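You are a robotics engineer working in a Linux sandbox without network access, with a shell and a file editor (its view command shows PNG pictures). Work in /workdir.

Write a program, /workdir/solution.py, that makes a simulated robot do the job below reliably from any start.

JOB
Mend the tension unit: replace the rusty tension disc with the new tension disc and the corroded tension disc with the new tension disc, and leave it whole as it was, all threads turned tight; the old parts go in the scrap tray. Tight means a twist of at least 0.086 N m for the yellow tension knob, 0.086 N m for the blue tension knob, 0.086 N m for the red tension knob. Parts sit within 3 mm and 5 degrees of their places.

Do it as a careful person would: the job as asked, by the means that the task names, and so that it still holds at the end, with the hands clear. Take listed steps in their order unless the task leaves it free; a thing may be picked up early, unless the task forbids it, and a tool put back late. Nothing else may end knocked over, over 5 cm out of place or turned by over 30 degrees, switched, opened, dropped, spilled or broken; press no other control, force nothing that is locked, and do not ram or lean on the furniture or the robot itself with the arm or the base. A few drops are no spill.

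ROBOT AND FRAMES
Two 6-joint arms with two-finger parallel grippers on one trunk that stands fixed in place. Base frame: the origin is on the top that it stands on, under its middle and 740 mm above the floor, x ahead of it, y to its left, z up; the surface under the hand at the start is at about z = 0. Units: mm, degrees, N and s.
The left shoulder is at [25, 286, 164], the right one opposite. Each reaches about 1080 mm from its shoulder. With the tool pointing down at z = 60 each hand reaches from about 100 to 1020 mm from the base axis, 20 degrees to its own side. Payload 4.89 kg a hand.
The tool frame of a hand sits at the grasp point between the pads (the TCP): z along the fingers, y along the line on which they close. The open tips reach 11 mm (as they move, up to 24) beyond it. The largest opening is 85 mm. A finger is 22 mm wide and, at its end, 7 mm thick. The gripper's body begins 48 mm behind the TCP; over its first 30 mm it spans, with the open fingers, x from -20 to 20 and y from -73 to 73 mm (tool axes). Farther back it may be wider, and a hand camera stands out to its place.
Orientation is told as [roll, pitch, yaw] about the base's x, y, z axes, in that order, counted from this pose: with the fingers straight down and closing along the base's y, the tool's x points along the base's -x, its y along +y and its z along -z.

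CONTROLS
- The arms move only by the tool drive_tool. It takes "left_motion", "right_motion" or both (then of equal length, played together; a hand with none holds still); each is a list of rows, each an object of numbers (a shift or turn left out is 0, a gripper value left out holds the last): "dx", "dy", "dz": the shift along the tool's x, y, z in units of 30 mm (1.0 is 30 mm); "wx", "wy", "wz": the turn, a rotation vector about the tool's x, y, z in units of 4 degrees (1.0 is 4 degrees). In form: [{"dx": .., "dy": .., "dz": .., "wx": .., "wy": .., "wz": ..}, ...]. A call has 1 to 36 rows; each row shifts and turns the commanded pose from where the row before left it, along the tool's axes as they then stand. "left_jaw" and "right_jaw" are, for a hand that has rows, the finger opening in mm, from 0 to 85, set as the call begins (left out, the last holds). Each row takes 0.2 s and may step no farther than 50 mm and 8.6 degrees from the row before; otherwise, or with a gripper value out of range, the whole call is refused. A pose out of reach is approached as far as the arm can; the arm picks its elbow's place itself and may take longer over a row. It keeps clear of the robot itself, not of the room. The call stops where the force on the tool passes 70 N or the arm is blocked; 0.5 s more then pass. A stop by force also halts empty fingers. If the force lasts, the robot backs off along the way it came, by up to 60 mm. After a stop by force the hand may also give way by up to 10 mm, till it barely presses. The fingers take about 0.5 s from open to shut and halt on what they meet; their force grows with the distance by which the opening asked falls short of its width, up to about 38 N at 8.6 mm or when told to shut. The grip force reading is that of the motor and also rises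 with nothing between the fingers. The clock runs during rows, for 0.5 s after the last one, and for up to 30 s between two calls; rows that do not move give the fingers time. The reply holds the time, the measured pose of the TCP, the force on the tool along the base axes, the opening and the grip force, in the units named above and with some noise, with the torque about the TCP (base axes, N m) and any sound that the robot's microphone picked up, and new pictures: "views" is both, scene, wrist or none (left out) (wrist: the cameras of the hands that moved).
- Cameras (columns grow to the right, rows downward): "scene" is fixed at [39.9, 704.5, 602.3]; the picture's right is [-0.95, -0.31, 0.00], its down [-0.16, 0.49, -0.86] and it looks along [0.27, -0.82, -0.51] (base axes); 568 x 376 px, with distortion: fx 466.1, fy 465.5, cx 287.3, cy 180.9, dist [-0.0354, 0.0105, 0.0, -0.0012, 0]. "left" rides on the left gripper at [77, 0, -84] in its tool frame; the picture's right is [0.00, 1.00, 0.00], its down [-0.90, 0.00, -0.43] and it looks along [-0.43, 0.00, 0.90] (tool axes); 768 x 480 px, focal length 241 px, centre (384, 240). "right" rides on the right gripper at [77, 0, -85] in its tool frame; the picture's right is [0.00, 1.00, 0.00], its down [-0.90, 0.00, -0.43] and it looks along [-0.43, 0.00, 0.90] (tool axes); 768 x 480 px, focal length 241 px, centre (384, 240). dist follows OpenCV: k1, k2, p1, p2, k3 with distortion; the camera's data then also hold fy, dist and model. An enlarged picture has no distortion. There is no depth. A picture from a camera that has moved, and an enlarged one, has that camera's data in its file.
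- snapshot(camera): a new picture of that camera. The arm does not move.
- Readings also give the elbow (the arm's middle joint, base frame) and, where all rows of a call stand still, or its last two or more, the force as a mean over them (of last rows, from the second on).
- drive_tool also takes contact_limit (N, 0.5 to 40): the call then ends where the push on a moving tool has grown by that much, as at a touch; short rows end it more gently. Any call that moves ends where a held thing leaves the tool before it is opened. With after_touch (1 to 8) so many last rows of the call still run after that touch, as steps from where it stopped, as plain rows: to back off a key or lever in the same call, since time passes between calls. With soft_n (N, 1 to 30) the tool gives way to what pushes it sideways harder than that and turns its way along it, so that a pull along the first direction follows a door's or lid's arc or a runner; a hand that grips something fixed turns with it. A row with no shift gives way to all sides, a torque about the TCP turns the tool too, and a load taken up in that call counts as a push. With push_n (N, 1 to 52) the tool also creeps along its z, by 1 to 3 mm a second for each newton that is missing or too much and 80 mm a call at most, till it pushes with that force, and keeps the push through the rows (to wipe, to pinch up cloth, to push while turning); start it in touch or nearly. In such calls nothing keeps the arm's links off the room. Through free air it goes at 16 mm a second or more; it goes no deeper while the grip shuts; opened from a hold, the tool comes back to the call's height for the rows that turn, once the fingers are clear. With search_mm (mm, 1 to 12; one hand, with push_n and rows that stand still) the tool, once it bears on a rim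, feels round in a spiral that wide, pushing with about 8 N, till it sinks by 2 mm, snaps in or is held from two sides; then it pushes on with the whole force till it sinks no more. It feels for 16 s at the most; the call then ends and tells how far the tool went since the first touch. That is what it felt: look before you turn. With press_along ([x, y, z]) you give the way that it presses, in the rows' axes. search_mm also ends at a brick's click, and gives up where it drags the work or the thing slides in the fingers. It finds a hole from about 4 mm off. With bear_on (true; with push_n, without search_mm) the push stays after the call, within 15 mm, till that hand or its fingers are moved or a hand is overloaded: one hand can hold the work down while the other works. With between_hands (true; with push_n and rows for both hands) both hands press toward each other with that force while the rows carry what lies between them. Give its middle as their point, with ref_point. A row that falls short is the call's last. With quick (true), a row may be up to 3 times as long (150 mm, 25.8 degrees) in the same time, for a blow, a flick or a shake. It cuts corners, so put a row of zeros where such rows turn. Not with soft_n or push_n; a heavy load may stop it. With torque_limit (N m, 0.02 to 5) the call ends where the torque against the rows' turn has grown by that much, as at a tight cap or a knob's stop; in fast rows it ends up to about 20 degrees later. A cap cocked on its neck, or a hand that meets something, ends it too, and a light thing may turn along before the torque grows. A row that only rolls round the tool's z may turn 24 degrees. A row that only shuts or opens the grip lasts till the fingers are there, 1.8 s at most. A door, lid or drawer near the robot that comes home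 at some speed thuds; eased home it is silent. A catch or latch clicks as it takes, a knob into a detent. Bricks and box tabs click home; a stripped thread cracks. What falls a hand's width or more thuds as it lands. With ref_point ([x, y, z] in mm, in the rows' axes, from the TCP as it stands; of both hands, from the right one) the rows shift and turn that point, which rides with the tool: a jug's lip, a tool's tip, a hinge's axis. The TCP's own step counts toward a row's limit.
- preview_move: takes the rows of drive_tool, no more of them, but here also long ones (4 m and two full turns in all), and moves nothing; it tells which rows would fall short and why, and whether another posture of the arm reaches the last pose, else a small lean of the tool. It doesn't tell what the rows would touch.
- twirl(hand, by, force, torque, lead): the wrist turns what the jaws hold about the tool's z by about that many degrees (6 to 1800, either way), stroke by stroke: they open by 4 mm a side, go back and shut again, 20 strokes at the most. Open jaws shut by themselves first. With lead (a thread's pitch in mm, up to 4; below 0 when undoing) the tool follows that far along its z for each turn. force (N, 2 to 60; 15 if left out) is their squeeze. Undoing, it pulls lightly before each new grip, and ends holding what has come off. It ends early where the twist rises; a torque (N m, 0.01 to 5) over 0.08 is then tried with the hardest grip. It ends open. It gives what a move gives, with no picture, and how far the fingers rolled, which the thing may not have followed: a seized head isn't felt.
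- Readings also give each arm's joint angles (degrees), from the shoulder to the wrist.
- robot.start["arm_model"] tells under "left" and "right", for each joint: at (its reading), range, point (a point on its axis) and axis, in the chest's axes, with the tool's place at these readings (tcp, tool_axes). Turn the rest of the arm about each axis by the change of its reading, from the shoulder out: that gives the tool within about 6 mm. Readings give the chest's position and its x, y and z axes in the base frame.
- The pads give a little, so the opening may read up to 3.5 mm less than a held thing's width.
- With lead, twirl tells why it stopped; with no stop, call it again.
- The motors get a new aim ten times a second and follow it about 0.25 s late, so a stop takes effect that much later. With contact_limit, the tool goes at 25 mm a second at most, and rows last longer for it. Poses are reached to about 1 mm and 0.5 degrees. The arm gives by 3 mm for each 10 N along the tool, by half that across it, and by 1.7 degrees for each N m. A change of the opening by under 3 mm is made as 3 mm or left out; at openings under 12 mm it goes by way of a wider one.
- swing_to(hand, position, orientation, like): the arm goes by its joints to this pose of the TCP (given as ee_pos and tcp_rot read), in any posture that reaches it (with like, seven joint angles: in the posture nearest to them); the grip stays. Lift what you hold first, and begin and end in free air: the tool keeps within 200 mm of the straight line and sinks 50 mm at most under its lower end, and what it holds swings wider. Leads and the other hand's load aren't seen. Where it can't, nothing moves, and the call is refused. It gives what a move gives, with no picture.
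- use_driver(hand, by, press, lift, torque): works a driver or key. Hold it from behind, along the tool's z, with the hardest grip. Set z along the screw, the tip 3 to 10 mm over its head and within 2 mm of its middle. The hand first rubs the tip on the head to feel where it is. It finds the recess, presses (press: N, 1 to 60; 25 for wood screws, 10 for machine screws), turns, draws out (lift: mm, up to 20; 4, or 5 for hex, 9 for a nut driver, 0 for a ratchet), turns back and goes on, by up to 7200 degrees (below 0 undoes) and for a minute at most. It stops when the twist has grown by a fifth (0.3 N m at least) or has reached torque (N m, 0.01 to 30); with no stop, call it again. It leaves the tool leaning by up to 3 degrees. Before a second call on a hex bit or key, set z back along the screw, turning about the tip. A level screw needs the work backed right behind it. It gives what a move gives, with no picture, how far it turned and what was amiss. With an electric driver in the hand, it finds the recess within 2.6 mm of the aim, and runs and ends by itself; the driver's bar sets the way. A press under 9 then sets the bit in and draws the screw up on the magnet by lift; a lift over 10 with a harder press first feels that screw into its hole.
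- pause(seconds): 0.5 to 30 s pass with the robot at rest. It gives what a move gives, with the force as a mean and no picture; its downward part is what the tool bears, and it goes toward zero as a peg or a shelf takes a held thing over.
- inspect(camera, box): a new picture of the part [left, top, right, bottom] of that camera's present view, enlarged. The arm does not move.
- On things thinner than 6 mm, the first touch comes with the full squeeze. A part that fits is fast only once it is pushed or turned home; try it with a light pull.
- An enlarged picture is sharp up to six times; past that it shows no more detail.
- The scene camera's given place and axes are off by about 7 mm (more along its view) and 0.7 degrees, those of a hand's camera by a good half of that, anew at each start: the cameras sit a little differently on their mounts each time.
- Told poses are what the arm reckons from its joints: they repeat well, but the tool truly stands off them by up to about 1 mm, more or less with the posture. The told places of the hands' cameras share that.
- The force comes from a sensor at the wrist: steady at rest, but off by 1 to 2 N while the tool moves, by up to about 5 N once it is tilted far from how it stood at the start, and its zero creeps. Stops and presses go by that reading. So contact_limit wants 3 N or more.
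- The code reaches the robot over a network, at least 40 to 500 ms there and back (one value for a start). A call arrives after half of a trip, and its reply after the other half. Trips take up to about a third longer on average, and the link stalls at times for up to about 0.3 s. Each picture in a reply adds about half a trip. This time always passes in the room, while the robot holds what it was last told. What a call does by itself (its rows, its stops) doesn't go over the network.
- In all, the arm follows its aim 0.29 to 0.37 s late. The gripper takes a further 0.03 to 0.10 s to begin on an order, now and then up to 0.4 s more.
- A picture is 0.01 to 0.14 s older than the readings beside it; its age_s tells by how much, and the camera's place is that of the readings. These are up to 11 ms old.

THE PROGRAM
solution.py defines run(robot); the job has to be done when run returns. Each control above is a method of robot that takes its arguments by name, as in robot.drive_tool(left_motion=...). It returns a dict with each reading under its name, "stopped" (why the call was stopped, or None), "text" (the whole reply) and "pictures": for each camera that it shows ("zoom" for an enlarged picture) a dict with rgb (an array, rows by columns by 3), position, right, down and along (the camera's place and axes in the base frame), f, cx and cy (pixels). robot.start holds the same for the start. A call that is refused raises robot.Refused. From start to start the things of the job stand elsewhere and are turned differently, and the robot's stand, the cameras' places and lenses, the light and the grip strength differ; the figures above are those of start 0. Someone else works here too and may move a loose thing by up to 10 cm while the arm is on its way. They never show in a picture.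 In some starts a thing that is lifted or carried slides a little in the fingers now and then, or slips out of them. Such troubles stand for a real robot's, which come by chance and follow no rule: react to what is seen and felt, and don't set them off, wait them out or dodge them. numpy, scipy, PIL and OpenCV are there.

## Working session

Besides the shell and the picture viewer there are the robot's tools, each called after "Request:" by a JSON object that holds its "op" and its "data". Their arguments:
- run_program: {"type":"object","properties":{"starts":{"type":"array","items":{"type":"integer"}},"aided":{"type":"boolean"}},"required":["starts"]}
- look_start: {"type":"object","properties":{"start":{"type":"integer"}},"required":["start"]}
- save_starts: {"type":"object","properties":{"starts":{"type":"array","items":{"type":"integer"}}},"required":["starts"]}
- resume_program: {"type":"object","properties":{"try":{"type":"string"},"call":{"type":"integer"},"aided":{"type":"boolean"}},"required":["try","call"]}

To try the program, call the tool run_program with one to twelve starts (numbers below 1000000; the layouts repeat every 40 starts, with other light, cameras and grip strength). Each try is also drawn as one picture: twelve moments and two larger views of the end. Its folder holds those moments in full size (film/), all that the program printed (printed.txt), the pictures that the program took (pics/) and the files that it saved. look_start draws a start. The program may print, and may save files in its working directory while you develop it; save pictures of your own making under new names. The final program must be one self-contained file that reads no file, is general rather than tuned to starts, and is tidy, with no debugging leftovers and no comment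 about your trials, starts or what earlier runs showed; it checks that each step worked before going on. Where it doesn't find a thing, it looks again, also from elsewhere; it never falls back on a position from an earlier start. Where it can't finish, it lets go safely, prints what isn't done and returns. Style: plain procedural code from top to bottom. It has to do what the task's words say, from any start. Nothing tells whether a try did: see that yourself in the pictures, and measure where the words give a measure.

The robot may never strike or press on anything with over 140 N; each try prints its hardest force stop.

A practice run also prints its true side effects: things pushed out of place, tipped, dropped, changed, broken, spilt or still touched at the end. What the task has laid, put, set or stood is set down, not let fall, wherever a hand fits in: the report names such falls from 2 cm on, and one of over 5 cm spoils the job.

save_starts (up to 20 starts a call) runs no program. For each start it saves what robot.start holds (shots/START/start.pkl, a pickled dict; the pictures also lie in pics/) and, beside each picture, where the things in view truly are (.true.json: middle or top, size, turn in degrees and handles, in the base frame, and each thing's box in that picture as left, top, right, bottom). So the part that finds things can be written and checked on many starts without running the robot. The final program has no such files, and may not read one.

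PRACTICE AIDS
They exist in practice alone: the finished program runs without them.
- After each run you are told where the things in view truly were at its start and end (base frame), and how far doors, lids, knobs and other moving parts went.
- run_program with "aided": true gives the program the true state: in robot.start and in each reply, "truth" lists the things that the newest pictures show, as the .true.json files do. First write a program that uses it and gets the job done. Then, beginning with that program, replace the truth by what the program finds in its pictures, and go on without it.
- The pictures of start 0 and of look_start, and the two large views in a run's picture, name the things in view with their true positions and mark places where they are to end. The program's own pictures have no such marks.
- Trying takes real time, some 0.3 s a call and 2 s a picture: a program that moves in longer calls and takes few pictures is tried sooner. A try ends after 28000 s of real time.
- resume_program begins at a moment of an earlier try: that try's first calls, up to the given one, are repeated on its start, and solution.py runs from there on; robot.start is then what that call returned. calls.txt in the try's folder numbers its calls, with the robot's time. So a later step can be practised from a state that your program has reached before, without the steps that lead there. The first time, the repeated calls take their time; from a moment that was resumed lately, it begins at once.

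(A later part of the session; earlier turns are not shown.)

```bash
cd /workdir && ls && wc -l p*.py && cat build.sh && cat p1_head.py p2_move.py
```

```text
build.sh
chk.py
clean.py
dbg.py
lib0.py
lib1.py
mont.py
mount0.pkl
mount17.pkl
mount23.pkl
mount33.pkl
mount5.pkl
mount9.pkl
old
old2
p1_head.py
p2_move.py
p3_see.py
p4_find.py
p5_job.py
pics
runs
shots
show_truth.py
solution.py
start0
t_c2.py
t_cal.py
t_col.py
t_drops.py
t_hand.py
t_off.py
t_prof.py
t_r2.py
t_r3.py
t_r4.py
t_r5.py
t_rec.py
v
vis.py
x1.py
x2.py
x3.py
x4.py
x5.py
x6.py
x7.py
   63 p1_head.py
  174 p2_move.py
  237 p3_see.py
  310 p4_find.py
  396 p5_job.py
 1180 total
#!/bin/bash
cd /workdir
cat p1_head.py p2_move.py p3_see.py p4_find.py $(ls p5_*.py) > clean.py
if [ "$1" = final ]; then cp clean.py solution.py; else cat clean.py dbg.py $1 > solution.py; fi
python3 -c "import ast;ast.parse(open('solution.py').read())" && wc -l clean.py
"""Mend the tension unit: swap the rusty and the corroded disc for new ones.

The right hand does the work and finds everything with its own camera. For each
old disc it takes off the parts above it and stands them on the mat, lays the old
disc in the scrap tray, fits a new one, rebuilds the stack and tightens the knob.
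Lengths are in mm, angles in degrees. A part's place is the middle of its top face.
"""
from itertools import chain, product
from types import SimpleNamespace

import cv2
import numpy as np
from scipy import ndimage
from scipy.optimize import least_squares
from scipy.spatial.transform import Rotation

# Parts. rims: the circles seen from above, as (radius, depth under the top face).
# tips: how far under the top face the fingertips reach when they grip.
KINDS = {
    "knob": SimpleNamespace(width=25.0, height=16.0, tips=13.0, rims=[(3.35, 0), (11.5, 0)]),
    "upturned knob": SimpleNamespace(rims=[(3.35, 0), (8.4, 0)]),
    "spring": SimpleNamespace(width=17.0, height=18.0, tips=14.0, rims=[(3.72, 0), (7.0, 0)]),
    "upturned spring": SimpleNamespace(rims=[(3.72, 0), (9.0, 0)]),
    "disc": SimpleNamespace(width=30.0, height=4.0, tips=7.5, rims=[(4.08, 0), (14.95, 1.45)]),
}
KNOB_OUTLINE = [(11.5, 0), (12.5, 1), (12.5, 12), (8.4, 16)]
UPPER_DISC_TIPS = 4.4                                  # any deeper, and the disc under it is gripped too
# The stack on a post, from the top: kind, and depth of its top under that of the tight knob.
STACK = [("knob", 0.0), ("spring", 16.0), ("disc", 34.0), ("disc", 38.0)]
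POST_DEPTH, PLATE_DEPTH, MAT_DEPTH = 5.0, 56.0, 86.0   # under the top of a tight knob
POST_SPACING = 65.0
UNIT_SIZE, PEG_HEIGHT = (86.0, 218.0), 12.0
TRAY_SIZE, TRAY_RIM, TRAY_FLOOR = (150.0, 110.0), 22.0, 4.0
PITCH, THREAD_LENGTH = 1.0, 6.4
TIGHTEN_TO = 0.17                                      # N m, twice the twist that counts as tight
WRIST_RANGE = 160.0                                    # how far the wrist may roll either way
# Colours, as hue range in degrees and least saturation.
COLOURS = {"red": (-15, 12, 0.5), "rusty": (12, 36, 0.55), "yellow": (38, 70, 0.5),
           "green": (105, 185, 0.2), "corroded": (120, 185, 0.22), "blue": (200, 250, 0.45)}
MAT_COLOUR = np.array([67.0, 118.0, 96.0])             # in white light
KNOBS = ("yellow", "blue", "red")
OLD_DISCS = ("rusty", "corroded")

UP = np.array([0.0, 0.0, 1.0])
DOWN_POSE = np.diag([-1.0, 1.0, -1.0])
ANGLES = np.linspace(0, 2 * np.pi, 96, endpoint=False)
COMPASS = np.stack([np.cos(ANGLES), np.sin(ANGLES), 0 * ANGLES], -1)
LANE = 75.0        # parts are carried along the unit this far from its posts
FAR_SIDE = 225.0   # the hand keeps this near to the posts, clear of what stands behind the board
LEVEL = [(0, 0)]
ASLANT = LEVEL + list(22 * COMPASS[::12, :2])

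S = SimpleNamespace()   # the robot, its last reading, and what has been found so far


class Trouble(Exception):
    """A step did not work and cannot be put right."""


class Lost(Exception):
    """The part is not where it was: it has slipped, toppled or been moved."""


# ---------------------------------------------------------------- moving

def turn(vector):
    return Rotation.from_rotvec(vector, degrees=True).as_matrix()


def turn_between(a, b):
    """Rotation vector from orientation a to b, in a's axes."""
    return Rotation.from_matrix(a.T @ b).as_rotvec(degrees=True)


def upright(yaw=0.0):
    """Fingers straight down, closing along the row of posts, plus a yaw."""
    return turn(UP * (S.yaw + yaw)) @ DOWN_POSE


def pose(hand="right"):
    axes = Rotation.from_euler("xyz", S.reading[hand + "_tcp_rot"], degrees=True).as_matrix()
    return np.array(S.reading[hand + "_ee_pos"], float), axes @ DOWN_POSE


def gap():
    return S.reading["right_finger_gap"]


def upward_force():
    return S.reading["right_ft_force"][2]


def wrist_angle():
    return S.reading["right_joint angles"][6]


def apart(a, b):
    """The level distance between places."""
    return np.linalg.norm(np.subtract(a, b)[..., :2], axis=-1)


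def finger_reach(opening):
    """How far the fingertips stand beyond the TCP."""
    return np.interp(opening, [0, 18, 24, 30, 40, 60, 85], [23.8, 24, 23.9, 23.4, 22.4, 18.6, 10.6])


def row(shift=(0, 0, 0), spin=(0, 0, 0)):
    values = np.r_[np.divide(shift, 30), np.divide(spin, 4)]
    return dict(zip(("dx", "dy", "dz", "wx", "wy", "wz"), map(float, values)))


def drive(rows, hand="right", **options):
    """Plays the rows; returns why they were stopped, or None."""
    for first in range(0, len(rows), 36):
        S.reading = S.robot.drive_tool(**{hand + "_motion": rows[first:first + 36]}, **options)
        if S.reading["stopped"]:
            S.aim[hand] = pose(hand)
            break
    if hand == "right" and S.held and gap() < S.held.grip - 2.5:
        part, S.held = S.held, None
        part.top = held_top(part)
        raise Lost(f"the {part.name} has slipped out of the fingers")
    return S.reading["stopped"]


def glide(place, axes=None, step=30.0, hand="right", **options):
    """A straight move; the wrist rolls whichever way its joint allows."""
    start, start_axes = S.aim[hand]
    place, axes = np.array(place, float), start_axes if axes is None else axes
    change = start_axes.T @ axes
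    roll = np.degrees(np.arctan2(change[1, 0] - change[0, 1], change[0, 0] + change[1, 1]))
    lean = turn_between(np.eye(3), change @ turn(-roll * UP))
    if hand == "right" and abs(roll) > 10 and abs(wrist_angle() + roll) > 175:
        roll -= np.copysign(360, roll)
    count = int(max(1, np.ceil(np.linalg.norm(place - start) / step),
                    np.ceil((abs(roll) + np.linalg.norm(lean)) / 8)))
    way = [start_axes @ turn(lean * k / count) @ turn(roll * UP * k / count) for k in range(count + 1)]
    rows = [row(a.T @ (place - start) / count, turn_between(a, b)) for a, b in zip(way, way[1:])]
    S.aim[hand] = place, axes
    return drive(rows, hand, **options)


def move(place, axes=None, step=30.0, hand="right", **options):
    """A move through free air, which has to arrive."""
    stopped = glide(place, axes, step, hand, **options)
    now, now_axes = pose(hand)
    if stopped or np.linalg.norm(now - place) > 8 or np.linalg.norm(turn_between(now_axes, S.aim[hand][1])) > 4:
        S.aim[hand] = now, now_axes
        raise Trouble(f"the {hand} hand did not reach {np.round(place)} ({stopped or 'out of reach'})")


def roll(degrees, rate=24.0, first=(), **options):
    """Plays the first rows, then rolls the hand; clockwise seen from above is positive."""
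    count = max(1, int(np.ceil(abs(degrees) / rate)))
    place, axes = S.aim["right"]
    S.aim["right"] = place, axes @ turn(UP * degrees)
    return drive([*first] + [row(spin=UP * degrees / count)] * count, **options)


def at_height(z, place=None):
    place = S.aim["right"][0] if place is None else place
    return np.array([place[0], place[1], z])


def feel_down(z, step=1.0, limit=4.0):
    """Lowers the hand toward height z; tells whether it met something."""
    before = upward_force()
    return bool(glide(at_height(z), step=step, contact_limit=limit)) or upward_force() > before + limit


def settle(tolerance=0.3):
    """Nudges the arm till it reads what it was told: its joints stick a little."""
    (place, axes), before = S.aim["right"], upward_force()
    for attempt in range(8):
        now, now_axes = pose()
        miss, twist = place - now, turn_between(now_axes, axes)
        if np.abs(miss).max() < tolerance + 0.03 * attempt and np.abs(twist).max() < 0.5:
            return
        nudge = row(0.6 * axes.T @ miss, 0.6 * twist * (np.abs(twist) > 0.3))
        if drive([nudge], contact_limit=8) or upward_force() > before + 6:
            return


def set_jaws(opening):
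    drive([row()] * 3, right_jaw=float(np.clip(opening, 0, 85)))


def let_go():
    width, S.held = gap(), None
    set_jaws(width + 10)


def rise():
    """Straight up, to where the fingers and what they hold clear the knobs."""
    if S.aim["right"][0][2] < S.high - 1:
        move(at_height(S.high), step=12)


def go_over(place, z, axes=None, opening=None):
    """Takes the hand over the unit and then down to height z at this place; sets the opening if it is empty."""
    rise()
    jaws = {} if opening is None or S.held else {"right_jaw": float(opening)}
    move(at_height(max(z, S.high), place), upright() if axes is None else axes, step=40, **jaws)
    if z < S.high:
        move(at_height(z, place), step=20)


def unit_frame(place):
    """Across and along the row of posts, from the middle of the unit."""
    return ((np.asarray(place) - S.middle) @ turn(UP * S.yaw))[..., :2]


def from_unit(across, along, z):
    return at_height(z, S.middle + turn(UP * S.yaw) @ [across, along, 0])


def over_unit(place, margin=0.0):
    return np.all(np.abs(unit_frame(place)) < np.add([45, 112], margin), axis=-1)


def go_to_look(place, z):
    """Takes the open hand as near over a place as there is room to roll it."""
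    go_over(from_unit(*np.clip(unit_frame(place), [20, -280], [FAR_SIDE - 85, 200]), 0), z, opening=85)


def carry(goal):
    """Carries the held part to above the goal, low over the mat wherever the unit allows."""
    here = S.aim["right"][0]
    lane = [from_unit(LANE, unit_frame(p)[1], 0) for p in (here, goal) if unit_frame(p)[0] < LANE]
    stops = [here, *lane, goal] if apart(goal, here) > 40 else [here, goal]
    for a, b in zip(stops, stops[1:]):
        z = S.high if over_unit(np.linspace(a, b, 30), 25).any() else S.low
        if abs(S.aim["right"][0][2] - z) > 1:
            move(at_height(z), step=12)
        move(at_height(z, b), upright(), step=18)
```

```bash
cd /workdir && cat p3_see.py p4_find.py
```

```text
# ---------------------------------------------------------------- seeing

def corrected(picture, mount):
    """The picture with its camera's place and axes put right by the mount's error."""
    told = np.column_stack([picture["right"], picture["down"], picture["along"]])
    told = Rotation.from_matrix(told).as_matrix()
    return dict(picture, place=picture["position"] + told @ mount[:3], axes=told @ turn(mount[3:]))


def project(view, points):
    d = (np.asarray(points, float) - view["place"]) @ view["axes"]
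    return d[..., :2] / np.maximum(d[..., 2:], 1) * view["f"] + [view["cx"] - 0.5, view["cy"] - 0.5]


def on_plane(view, pixels, z):
    d = (np.asarray(pixels, float) - [view["cx"] - 0.5, view["cy"] - 0.5]) / view["f"]
    ray = np.concatenate([d, np.ones_like(d[..., :1])], -1) @ view["axes"].T
    return view["place"] + ray * (z - view["place"][2]) / ray[..., 2:]


def in_view(view, point, margin=0):
    pixel = project(view, point)
    return np.all((pixel > margin) & (pixel < np.subtract(view["rgb"].shape[1::-1], margin)), axis=-1)


def sample(image, pixels):
    pixels = pixels.astype(np.float32)
    return cv2.remap(image, pixels[..., 0], pixels[..., 1], cv2.INTER_LINEAR, borderMode=cv2.BORDER_REPLICATE)


def camera_from_tool(place, axes):
    """Where the camera is when the tool has this pose."""
    return dict(place=place + axes @ S.camera[0], axes=axes @ S.camera[1])


def developed(picture):
    """The picture without the light's colour cast, and with its camera's true place."""
    return corrected(dict(picture, rgb=np.uint8(np.minimum(picture["rgb"] * S.gain, 255))), S.mount)


def snapshot():
    return developed(S.robot.snapshot(camera="right")["pictures"]["right"])


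def close_up(point, half_width=64):
    """An enlarged picture around a point; half_width is in pixels of the whole picture."""
    wide = S.robot.start["pictures"]["right"]
    half = np.array([half_width, half_width * 0.625])
    middle = project(dict(wide, **camera_from_tool(*pose())), point)
    middle = np.clip(middle, half, wide["rgb"].shape[1::-1] - half)
    box = [int(x) for x in np.r_[middle - half, middle + half]]
    return developed(S.robot.inspect(camera="right", box=box)["pictures"]["zoom"])


def is_colour(rgb, name):
    hue, saturation, value = cv2.split(cv2.cvtColor(rgb.astype(np.float32) / 255, cv2.COLOR_RGB2HSV))
    if name == "steel":
        return (saturation < 0.275) & ~is_colour(rgb, "green")
    low, high, least = COLOURS[name]
    return ((hue - low) % 360 < high - low) & (saturation > least) & (value > 0.08)


def blobs(view, mask, z, least=15):
    """Each patch of the mask laid on height z: its middle, long and short side, and direction."""
    found = []
    for outline in cv2.findContours(mask.astype(np.uint8), cv2.RETR_EXTERNAL, cv2.CHAIN_APPROX_NONE)[0]:
        if cv2.contourArea(outline) >= least:
            middle, sides, angle = cv2.minAreaRect(np.float32(on_plane(view, outline[:, 0], z)[:, :2]))
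            found.append(SimpleNamespace(place=np.array([*middle, z]), long=max(sides), short=min(sides),
                                         angle=angle if sides[0] > sides[1] else angle + 90))
    return found


def mat_region(view):
    """The green mat with all that stands on it."""
    green = ndimage.binary_opening(is_colour(view["rgb"], "green"), iterations=2)
    labels, count = ndimage.label(green)
    region = np.zeros(green.shape, np.uint8)
    if count:
        sizes = np.bincount(labels.ravel())[1:]
        pixels = np.argwhere(np.isin(labels, 1 + np.flatnonzero(sizes > 0.1 * sizes.max())))
        cv2.fillConvexPoly(region, cv2.convexHull(np.int32(pixels[:, ::-1])), 1)
    return region > 0


def circle(top, radius, depth=0.0, lean=(0, 0)):
    return top + (radius * COMPASS - depth * UP) @ turn([*lean, 0]).T


def colour_share(view, points, name):
    return is_colour(sample(view["rgb"], project(view, points)[None]), name).mean()


def plane_grid(middle, half, scale):
    steps = np.arange(-int(half * scale), int(half * scale) + 1) / scale
    return middle + np.stack([*np.meshgrid(steps, steps), np.zeros((len(steps),) * 2)], -1)


def tones_of(view):
    return cv2.GaussianBlur(np.sqrt(view["rgb"].astype(np.float32) / 255), (0, 0), 0.9)


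def edge_field(view, grid, faint=0.012):
    """The edges on a level grid, each as a complex number of twice its direction; faint ones count less."""
    flat = cv2.GaussianBlur(sample(tones_of(view), project(view, grid)), (0, 0), 0.8)
    edge = ((cv2.Sobel(flat, -1, 1, 0) / 8 + 1j * cv2.Sobel(flat, -1, 0, 1) / 8) ** 2).sum(-1)
    strength = np.sqrt(np.abs(edge))
    return edge / (strength * (strength + faint) + 1e-9) * in_view(view, grid, 2)


def rim_matches(view, top, rims, reach, least, leans=LEVEL, scale=5):
    """Places level with top and within reach where the edges run along the rims: score, place and lean."""
    edge = edge_field(view, plane_grid(top, reach + max(sum(rim) for rim in rims) + 4, scale))
    size, found = len(edge) - 2 * int(reach * scale), []
    for lean in leans:
        pattern = np.zeros((size, size), complex)
        for radius, depth in rims:
            seen = on_plane(view, project(view, circle(top, radius, depth, lean)), top[2]) - top
            tangent = (np.roll(seen, -1, 0) - np.roll(seen, 1, 0)) @ [1, 1j, 0]
            cells = np.clip(np.round(seen * scale).astype(int) + size // 2, 0, size - 1)
            np.add.at(pattern, (cells[:, 1], cells[:, 0]), -np.exp(2j * np.angle(tangent)) / len(ANGLES) / len(rims))
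        scores = sum(cv2.matchTemplate(np.float32(part(edge)), np.float32(part(pattern)), cv2.TM_CCORR)
                     for part in (np.real, np.imag))
        found += [(*peak, lean) for peak in peaks(plane_grid(top, reach, scale), scores, least)]
    return found


def coil_matches(view, middle, reach, least, scale=5):
    """Places within reach with a small patch of bold stripes, as of a spring on its side: score and place."""
    grid = plane_grid(middle, reach + 10, scale)
    edge = edge_field(view, grid, 0.06)
    near, around = (np.abs(ndimage.gaussian_filter(edge, width * scale, mode="constant")) for width in (5, 12))
    return peaks(grid, near - around, least)


def peaks(grid, scores, least):
    """The places that score better than all around them, each after its score."""
    best = (scores == ndimage.maximum_filter(scores, 21)) & (scores > least)
    return list(zip(scores[best], grid[best]))


def coarseness(view, point):
    """How much coarser the picture is at this point than a tenth of a millimetre a pixel."""
    return max(1.0, 10 * np.linalg.norm(point - view["place"]) / view["f"])


def rim_edges(view, tones, top, lean, rim, band):
    """The sharpest edge within a band around each point of a rim, and a weight for it."""
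    offsets = np.linspace(-band, band, 25) * coarseness(view, top)
    pixels = project(view, np.stack([circle(top, rim[0] + x, rim[1], lean) for x in offsets], 1))
    slope = np.linalg.norm(np.gradient(sample(tones, pixels), band / 12, axis=1), axis=-1)
    slope = ndimage.gaussian_filter1d(slope, 1.0, axis=1, mode="nearest")
    i, k = np.arange(len(ANGLES)), slope[:, 1:-1].argmax(1) + 1
    before, peak, after = slope[i, k - 1], slope[i, k], slope[i, k + 1]
    clear = (peak > before) & (peak > after) & (peak > 0.05)
    shift = np.where(clear, (before - after) / (2 * (before - 2 * peak + after) - 1e-9), 0)
    edges = pixels[i, k] + (pixels[i, k + 1] - pixels[i, k - 1]) / 2 * shift[:, None]
    return edges, clear * np.minimum(peak / 0.2, 1)


def rim_misses(view, top, lean, rim, edges):
    axes = turn([*lean, 0])
    local = dict(view, place=axes.T @ (view["place"] - top), axes=axes.T @ view["axes"])
    return np.linalg.norm(on_plane(local, edges, -rim[1])[:, :2], axis=1) - rim[0]


def locate(view, kind, near, reach, heights=(0,), free=False, least=0.45, leans=LEVEL):
    """Fits a part's rims to the picture. With free, its height and lean are fitted as well.

    Gives its top, its axis and the share of the rims that was seen, or None.
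    """
    rims = KINDS[kind].rims
    starts = [match for dz in heights for match in rim_matches(view, near + UP * dz, rims, reach, least, leans)]
    if not starts:
        return None
    score, top, lean = max(starts, key=lambda match: match[0])
    tones, first = tones_of(view), np.r_[top, lean]
    stiffness = np.array([0, 0, 0.01, 0.005, 0.005] if free else [0, 0, 50, 50, 50])
    fit = first
    for band in (1.0, 0.7, 0.45, 0.35) if free else (0.6, 0.45, 0.35):
        found = [rim_edges(view, tones, fit[:3], fit[3:], rim, band) for rim in rims]
        weights = np.concatenate([weight for _, weight in found])

        def misses(x):
            return np.concatenate([rim_misses(view, x[:3], x[3:], rim, edges)
                                   for rim, (edges, _) in zip(rims, found)])

        fit = least_squares(lambda x: np.r_[misses(x) * weights, (x - first) * stiffness], fit,
                            loss="cauchy", f_scale=0.06 * coarseness(view, near)).x
    seen = np.mean((np.abs(misses(fit)) < 0.15 * coarseness(view, near)) & (weights > 0))
    if seen < 0.4:
        return None
    return SimpleNamespace(top=fit[:3], axis=turn([*fit[3:], 0]) @ UP, seen=seen, score=score)


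def locate_lying_spring(view, near):
    """A spring on its side, by its coils: its middle and the direction from its wide to its narrow end, or None."""
    stripes = coil_matches(view, near, 10, 0.13)
    if not stripes:
        return None
    middle = max(stripes, key=lambda match: match[0])[1]
    grid = plane_grid(middle, 16, 5)
    edge = edge_field(view, grid, 0.06) * (apart(grid, middle) < 15)
    twice = np.angle((edge * np.abs(edge) ** 2).sum())
    weight = np.maximum((edge * np.exp(-1j * twice)).real - 0.35, 0) + 1e-9
    middle, axes = np.average(grid, axis=(0, 1), weights=weight), turn(UP * np.degrees(twice / 2))
    along, across, _ = np.moveaxis((grid - middle) @ axes, -1, 0)
    spread = np.average(across ** 2, weights=weight)
    if spread > 5.8 ** 2:
        return None
    taper = np.average(along * (across ** 2 - spread), weights=weight)
    return SimpleNamespace(top=middle, axis=-np.sign(taper) * axes[:, 0])


def outline_of(points):
    """The middle of level points, and how far they reach from it in each direction."""
    reach = (points @ COMPASS.T).max(0)
    middle = at_height(points[0, 2], 2 * reach @ COMPASS / len(COMPASS))
    return middle, reach - COMPASS @ middle


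def locate_lying_knob(view, near, colour):
    """A knob on its side, by its outline: its middle and the direction from its foot to its top, or None."""
    grid = plane_grid(near, 30, 4)
    patch = ndimage.binary_opening(is_colour(sample(view["rgb"], project(view, grid)), colour), iterations=3)
    if not patch.any():
        return None
    middle, reach = outline_of(grid[patch])
    body = np.concatenate([circle(UP * 7, *rim) for rim in KNOB_OUTLINE])
    shapes = [project(view, middle + body @ turn(np.cross(UP, axis) * 90).T) for axis in COMPASS]
    misses = np.array([reach - outline_of(on_plane(view, shape, near[2]))[1] for shape in shapes])
    best = misses.std(1).argmin()
    if misses[best].std() > 0.45 or abs(misses[best].mean()) > 2:
        return None
    return SimpleNamespace(top=middle, axis=COMPASS[best])


# ---------------------------------------------------------------- finding the job

def knobs_in(view, z, names=KNOBS):
    """Round patches of these knobs' colours on the mat, spaced like their posts."""
    mat = mat_region(view)
    patches = [[b.place for b in blobs(view, is_colour(view["rgb"], name) & mat, z) if 17 < b.short and b.long < 48]
               for name in names]
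    along = POST_SPACING * np.array([KNOBS.index(name) for name in names])

    def misfit(places):
        return np.abs(apart(places[:, None], places) - np.abs(along[:, None] - along)).max()

    best = min(map(np.array, product(*patches)), key=misfit, default=None)
    return best if best is not None and misfit(best) < 16 else None


def find_unit():
    """Looks over the table till the knobs are seen; takes the light's colour from the mat."""
    z = MAT_DEPTH + 9
    for x, y in ((300, 0), (300, -180), (300, 160), (400, 0), (400, -180), (400, 160)):
        move([x, y, 270], DOWN_POSE, step=45)
        view = snapshot()
        green = view["rgb"][mat_region(view) & is_colour(view["rgb"], "green")]
        if len(green) > 5000:
            gain = S.gain * MAT_COLOUR / np.median(green, axis=0)
            S.gain = gain / gain.min()
            tops = knobs_in(snapshot(), z)
            if tops is not None:
                return tops
    raise Trouble("the tension unit was not found")


def note_unit(tops):
    S.tops = dict(zip(KNOBS, tops))
    S.middle = tops.mean(0)
    along = tops[0] - tops[2]
    S.yaw = np.degrees(np.arctan2(along[1], along[0])) % 180 - 90
    S.mat, S.plate = S.middle[2] - MAT_DEPTH, S.middle[2] - PLATE_DEPTH
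    S.high, S.low = S.middle[2] + 40, S.mat + 58


def touch_knob(name):
    """Feels the height of a knob's top with the fingertips."""
    top = S.tops[name]
    go_over(top, top[2] + 36, opening=14)
    if not feel_down(top[2] + 12):
        raise Trouble(f"the {name} knob was not felt where it was seen")
    z = pose()[0][2] - finger_reach(gap())
    rise()
    return z


def sight_knobs(place, yaw, reach):
    """Looks at each knob from a place; gives the pictures with the pixel of the knob's top."""
    go_over(place, place[2], upright(yaw), opening=85)
    drive([row()])
    sights = []
    for index, top in enumerate(S.tops.values()):
        view = close_up(top, 64 + reach)
        knob = in_view(view, top, 40) and locate(view, "knob", top, reach, heights=(-10, -5, 0, 5, 10), free=True)
        if knob:
            sights.append(SimpleNamespace(view=view, index=index, pixel=project(view, knob.top), pose=pose()))
    return sights


def fit_mount(sights, z):
    """The mounting error and knob places with which all sightings agree."""
    if len(sights) < 7 or len({sight.index for sight in sights}) < 3:
        raise Trouble("the knobs were not seen well enough to calibrate the camera")

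    def misses(x):
        seen = [on_plane(corrected(s.view, x[:6]), s.pixel, z)[:2] - x[6:].reshape(3, 2)[s.index] for s in sights]
        return np.concatenate(seen + [x[:3] * 0.01, x[3:6] * 0.1])

    first = np.r_[S.mount, np.array(list(S.tops.values()))[:, :2].ravel()]
    x = least_squares(misses, first, loss="soft_l1", f_scale=0.2).x
    note_unit(np.column_stack([x[6:].reshape(3, 2), np.full(3, z)]))
    S.mount = x[:6]
    cameras = [(corrected(s.view, S.mount), *s.pose) for s in sights]
    S.camera = (np.mean([axes.T @ (view["place"] - place) for view, place, axes in cameras], axis=0),
                Rotation.from_matrix([axes.T @ view["axes"] for view, _, axes in cameras]).mean().as_matrix())


def calibrate():
    """Finds the camera's mounting error and the knobs by looking at them from all round."""
    sights = sight_knobs(S.middle + UP * 150, 0, 22)
    for yaw in (0, -85, 90, 170):
        sights += sight_knobs(S.middle + UP * 75, yaw, 22)
    fit_mount(sights, S.middle[2])
    z = touch_knob(KNOBS[1])
    fit_mount(sights, z)
    for top in S.tops.values():
        sights += sight_knobs(top + UP * 22, 0, 6)
    fit_mount(sights, z)


def look_at_post(name, free=False):
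    """Looks closely at a post with its knob on; gives the picture and the knob."""
    top = S.tops[name]
    for back, reach in ((0, 5), (20, 12), (-15, 12)):
        go_over(top - turn(UP * S.yaw) @ [back, 0, 0], top[2] + 32, opening=50)
        view = close_up(top - UP * 15)
        knob = locate(view, "knob", top, reach, heights=(0, 2, 4, 6, 8) if free else (0,), free=free)
        if knob:
            return view, knob
    raise Trouble(f"the {name} knob was not found on its post")


def disc_state(view, top):
    """'rusty', 'corroded' or None, by the colour of the edge that faces the camera."""
    edge = circle(top, 14.8, 1.6)
    toward = (view["place"] - top)[:2]
    edge = edge[(edge - top)[:, :2] @ toward > 0.6 * 14.6 * np.linalg.norm(toward)]
    shares = {name: colour_share(view, edge, name) for name in OLD_DISCS}
    worst = max(shares, key=shares.get)
    return worst if shares[worst] > 0.5 else None


def old_discs_on(name):
    """The old discs on a post, each with its level in the stack."""
    view, knob = look_at_post(name)
    S.tops[name] = knob.top
    states = {level: disc_state(view, knob.top - UP * depth)
              for level, (kind, depth) in enumerate(STACK) if kind == "disc"}
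    return {state: (name, level) for level, state in states.items() if state}


def overviews():
    """Pictures of the whole board, from one place after another."""
    for across, along in ((50, 0), (70, -140), (130, 0), (70, 120)):
        go_over(from_unit(across, along, 0), S.mat + 240, opening=85)
        yield snapshot()


def find_new_discs():
    """The tops of the bright discs that wait on the board, on pegs or beside them."""
    tops = []
    for view in overviews():
        for blob in blobs(view, is_colour(view["rgb"], "steel") & mat_region(view), S.mat + PEG_HEIGHT + 4):
            if 20 < blob.short and blob.long < 40 and not over_unit(blob.place, 20):
                disc = locate(close_up(blob.place), "disc", blob.place, 8, heights=(0, -PEG_HEIGHT))
                if disc and all(apart(disc.top, top) > 22 for top in tops):
                    tops.append(disc.top)
        if len(tops) >= len(OLD_DISCS):
            return sorted(tops, key=lambda top: apart(top, S.middle))
    raise Trouble("the new tension discs were not found")


def tray_in(view):
    """The scrap tray, if the whole of it shows."""
    red = ndimage.binary_opening(is_colour(view["rgb"], "red"), iterations=2)
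    for blob in blobs(view, red, S.mat + TRAY_RIM, 500):
        if abs(blob.long - TRAY_SIZE[0]) < 22 and abs(blob.short - TRAY_SIZE[1]) < 22:
            return blob
    return None


def find_tray():
    for view in overviews():
        tray = tray_in(view)
        if tray:
            return tray
    raise Trouble("the scrap tray was not found")


def free_spots(count):
    """Bare places on the mat beyond the unit, where parts can stand."""
    for view in overviews():
        grid = plane_grid(from_unit(115, 0, S.mat), 250, 0.5)
        green = is_colour(sample(view["rgb"], project(view, grid)), "green") & in_view(view, grid)
        room = ndimage.distance_transform_edt(ndimage.binary_closing(green, iterations=2)) * 2
        places, spots = grid[(room > 36) & (unit_frame(grid)[..., 0] > 108)], []
        while len(places) and len(spots) < count:
            spots.append(places[np.linalg.norm(unit_frame(places) - [112, 0], axis=1).argmin()])
            places = places[np.linalg.norm(places - spots[-1], axis=1) > 58]
        if len(spots) == count:
            return spots
    raise Trouble("there is no room on the mat for the parts")


# ---------------------------------------------------------------- finding things that have moved

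def shift_unit(before, after):
    """Notes that the unit, with the parts on it, has moved so that these knobs stand at new places."""
    old, new = before[-1] - before[0], after[-1] - after[0]
    turned = turn(UP * np.degrees(np.arctan2(np.cross(old, new)[2], old @ new)))

    def moved(place):
        return at_height(place[2], after.mean(0) + turned @ (place - before.mean(0)))

    note_unit(np.array([moved(top) for top in S.tops.values()]))
    for part in S.stack:
        part.top = moved(part.top) if np.allclose(part.top, part.home) else part.top
        part.home = moved(part.home)


def follow_unit():
    """Checks by the knobs that are screwed on whether the unit has been moved, and follows it."""
    names = [name for name in KNOBS if name != S.open_post]
    before = np.array([S.tops[name] for name in names])
    for places in chain([before], (knobs_in(view, S.middle[2], names) for view in overviews())):
        if places is None:
            continue
        go_over(places.mean(0) + turn(UP * S.yaw) @ [55, 0, 0], S.high, opening=85)
        knobs = [locate(close_up(place), "knob", place, 12) for place in places]
        if all(knobs):
            after = np.array([knob.top for knob in knobs])
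            if apart(before, after).max() > 1.2:
                print("The unit has been moved.")
                shift_unit(before, after)
                S.spots = free_spots(len(S.spots))
            return


def locate_fallen(view, part, near, least):
    """A part in a picture, whichever way up it has come to rest."""
    found = None
    for kind in [kind for kind in KINDS if part.kind in kind]:
        seen = locate(view, kind, near, 10, np.arange(-12, 9, 4), True, least, ASLANT if kind == "disc" else LEVEL)
        if seen and colour_share(view, circle(seen.top, 6), part.colour) > 0.35:
            found, seen.axis = seen, seen.axis if kind == part.kind else -seen.axis
        least = max(0.6, found.score if found else 0)
    if found or part.kind == "disc":
        return found
    if part.kind == "knob":
        return locate_lying_knob(view, near - UP * 4, part.colour)
    return locate_lying_spring(view, near - UP * 6)


def meeting_point(sights):
    """Where the lines of sight meet, each given by two points, and by how much they miss."""
    flats = [np.eye(3) - np.outer(b - a, b - a) / np.sum((b - a) ** 2) for a, b in sights]
    point = np.linalg.solve(sum(flats), sum(flat @ a for flat, (a, _) in zip(flats, sights)))
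    return point, max(np.linalg.norm(flat @ (point - a)) for flat, (a, _) in zip(flats, sights))


def pinpoint(part, near, least):
    """Looks at a place from three sides; gives the part that two looks agree on, or None."""
    go_to_look(near, S.high)
    earlier = []
    for wrist in (0, 120, -120):
        roll(wrist - wrist_angle())
        view = close_up(near)
        seen = locate_fallen(view, part, near, least)
        for camera, other in earlier if seen else []:
            top, miss = meeting_point([(camera, other.top), (view["place"], seen.top)])
            lying = abs(seen.axis[2]) < 0.3
            if miss < (2.5 if lying else 0.8) and seen.axis @ other.axis > 0.95 and abs(top[2] - near[2]) < 22:
                seen.top = at_height(near[2], top) if lying else top
                seen.axis = (seen.axis + other.axis) / np.linalg.norm(seen.axis + other.axis)
                return seen
        earlier += [(view["place"], seen)] if seen else []
    return None


def places_like(part, middle, reach, half_width):
    """Takes a picture; gives the places in it that look most like the part and hold no other."""
    view, height = close_up(middle, half_width), KINDS[part.kind].height
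    others = [other.top for other in S.loose]
    others += [top - UP * depth for top in S.tops.values() for depth in range(0, 44, 6)]
    found = []
    for floor in (S.mat, S.mat + PEG_HEIGHT, S.plate):
        level = at_height(floor + height, middle)
        leans = ASLANT if part.kind == "disc" and floor != S.mat + PEG_HEIGHT else LEVEL
        matches = [match[:2] for kind, shape in KINDS.items() if part.kind in kind
                   for match in rim_matches(view, level, shape.rims, reach, 0.4, leans, 2.5)]
        if part.kind == "spring" and floor != S.mat + PEG_HEIGHT:
            matches += [(score + 0.35, place + UP * 6)
                        for score, place in coil_matches(view, level - UP * 6, reach, 0.12, 2.5)]
        if part.kind == "knob" and floor != S.mat + PEG_HEIGHT:
            patches = blobs(view, is_colour(view["rgb"], part.colour), level[2] - 4)
            matches += [(0.7, blob.place + UP * 4) for blob in patches if 13 < blob.short and blob.long < 40]
        hidden = on_plane(view, project(view, others), level[2])
        found += [(score, place) for score, place in matches if apart(place, hidden).min() > 9
                  and (unit_frame(place)[0] < FAR_SIDE - 12 if floor < S.plate else over_unit(place, 15))]
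    places = []
    for _, place in sorted(found, key=lambda peak: -peak[0]):
        if all(np.linalg.norm(project(view, place) - project(view, other)) > 15 for other in places):
            places.append(place)
    return places[:3]


def likely_places(part):
    """Where a lost part may be: on its post, near where it was last, anywhere on the board."""
    last = at_height(S.mat, part.top)
    if apart(last, part.home) < 45:
        yield part.home
    go_to_look(last, S.high + 40)
    yield from places_like(part, last, 120, 128)
    yield part.home
    for _ in overviews():
        yield from places_like(part, at_height(S.mat), 220, 160)


def find_again(part):
    """Searches till a lost part is seen at a place where no other part is and it has not been missed twice."""
    for near in likely_places(part):
        seen = pinpoint(part, near, 0.3 if near is part.home else 0.45)
        if not seen or any(np.linalg.norm(seen.top - other.top) < 3.5 for other in S.loose):
            continue
        if sum(apart(seen.top, place) < 6 for place in part.missed_at) > 1:
            continue
        if apart(seen.top, part.home) < 4 and abs(seen.top[2] - part.home[2]) < 2:
            seen.top, seen.axis = part.home, UP
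        elif any(apart(seen.top, top) < 4 and seen.top[2] < part.home[2] + 2 for top in S.tops.values()):
            continue
        part.top, part.axis, part.just_seen = seen.top, seen.axis, True
        return
    raise Trouble(f"the {part.name} was not found again")
```

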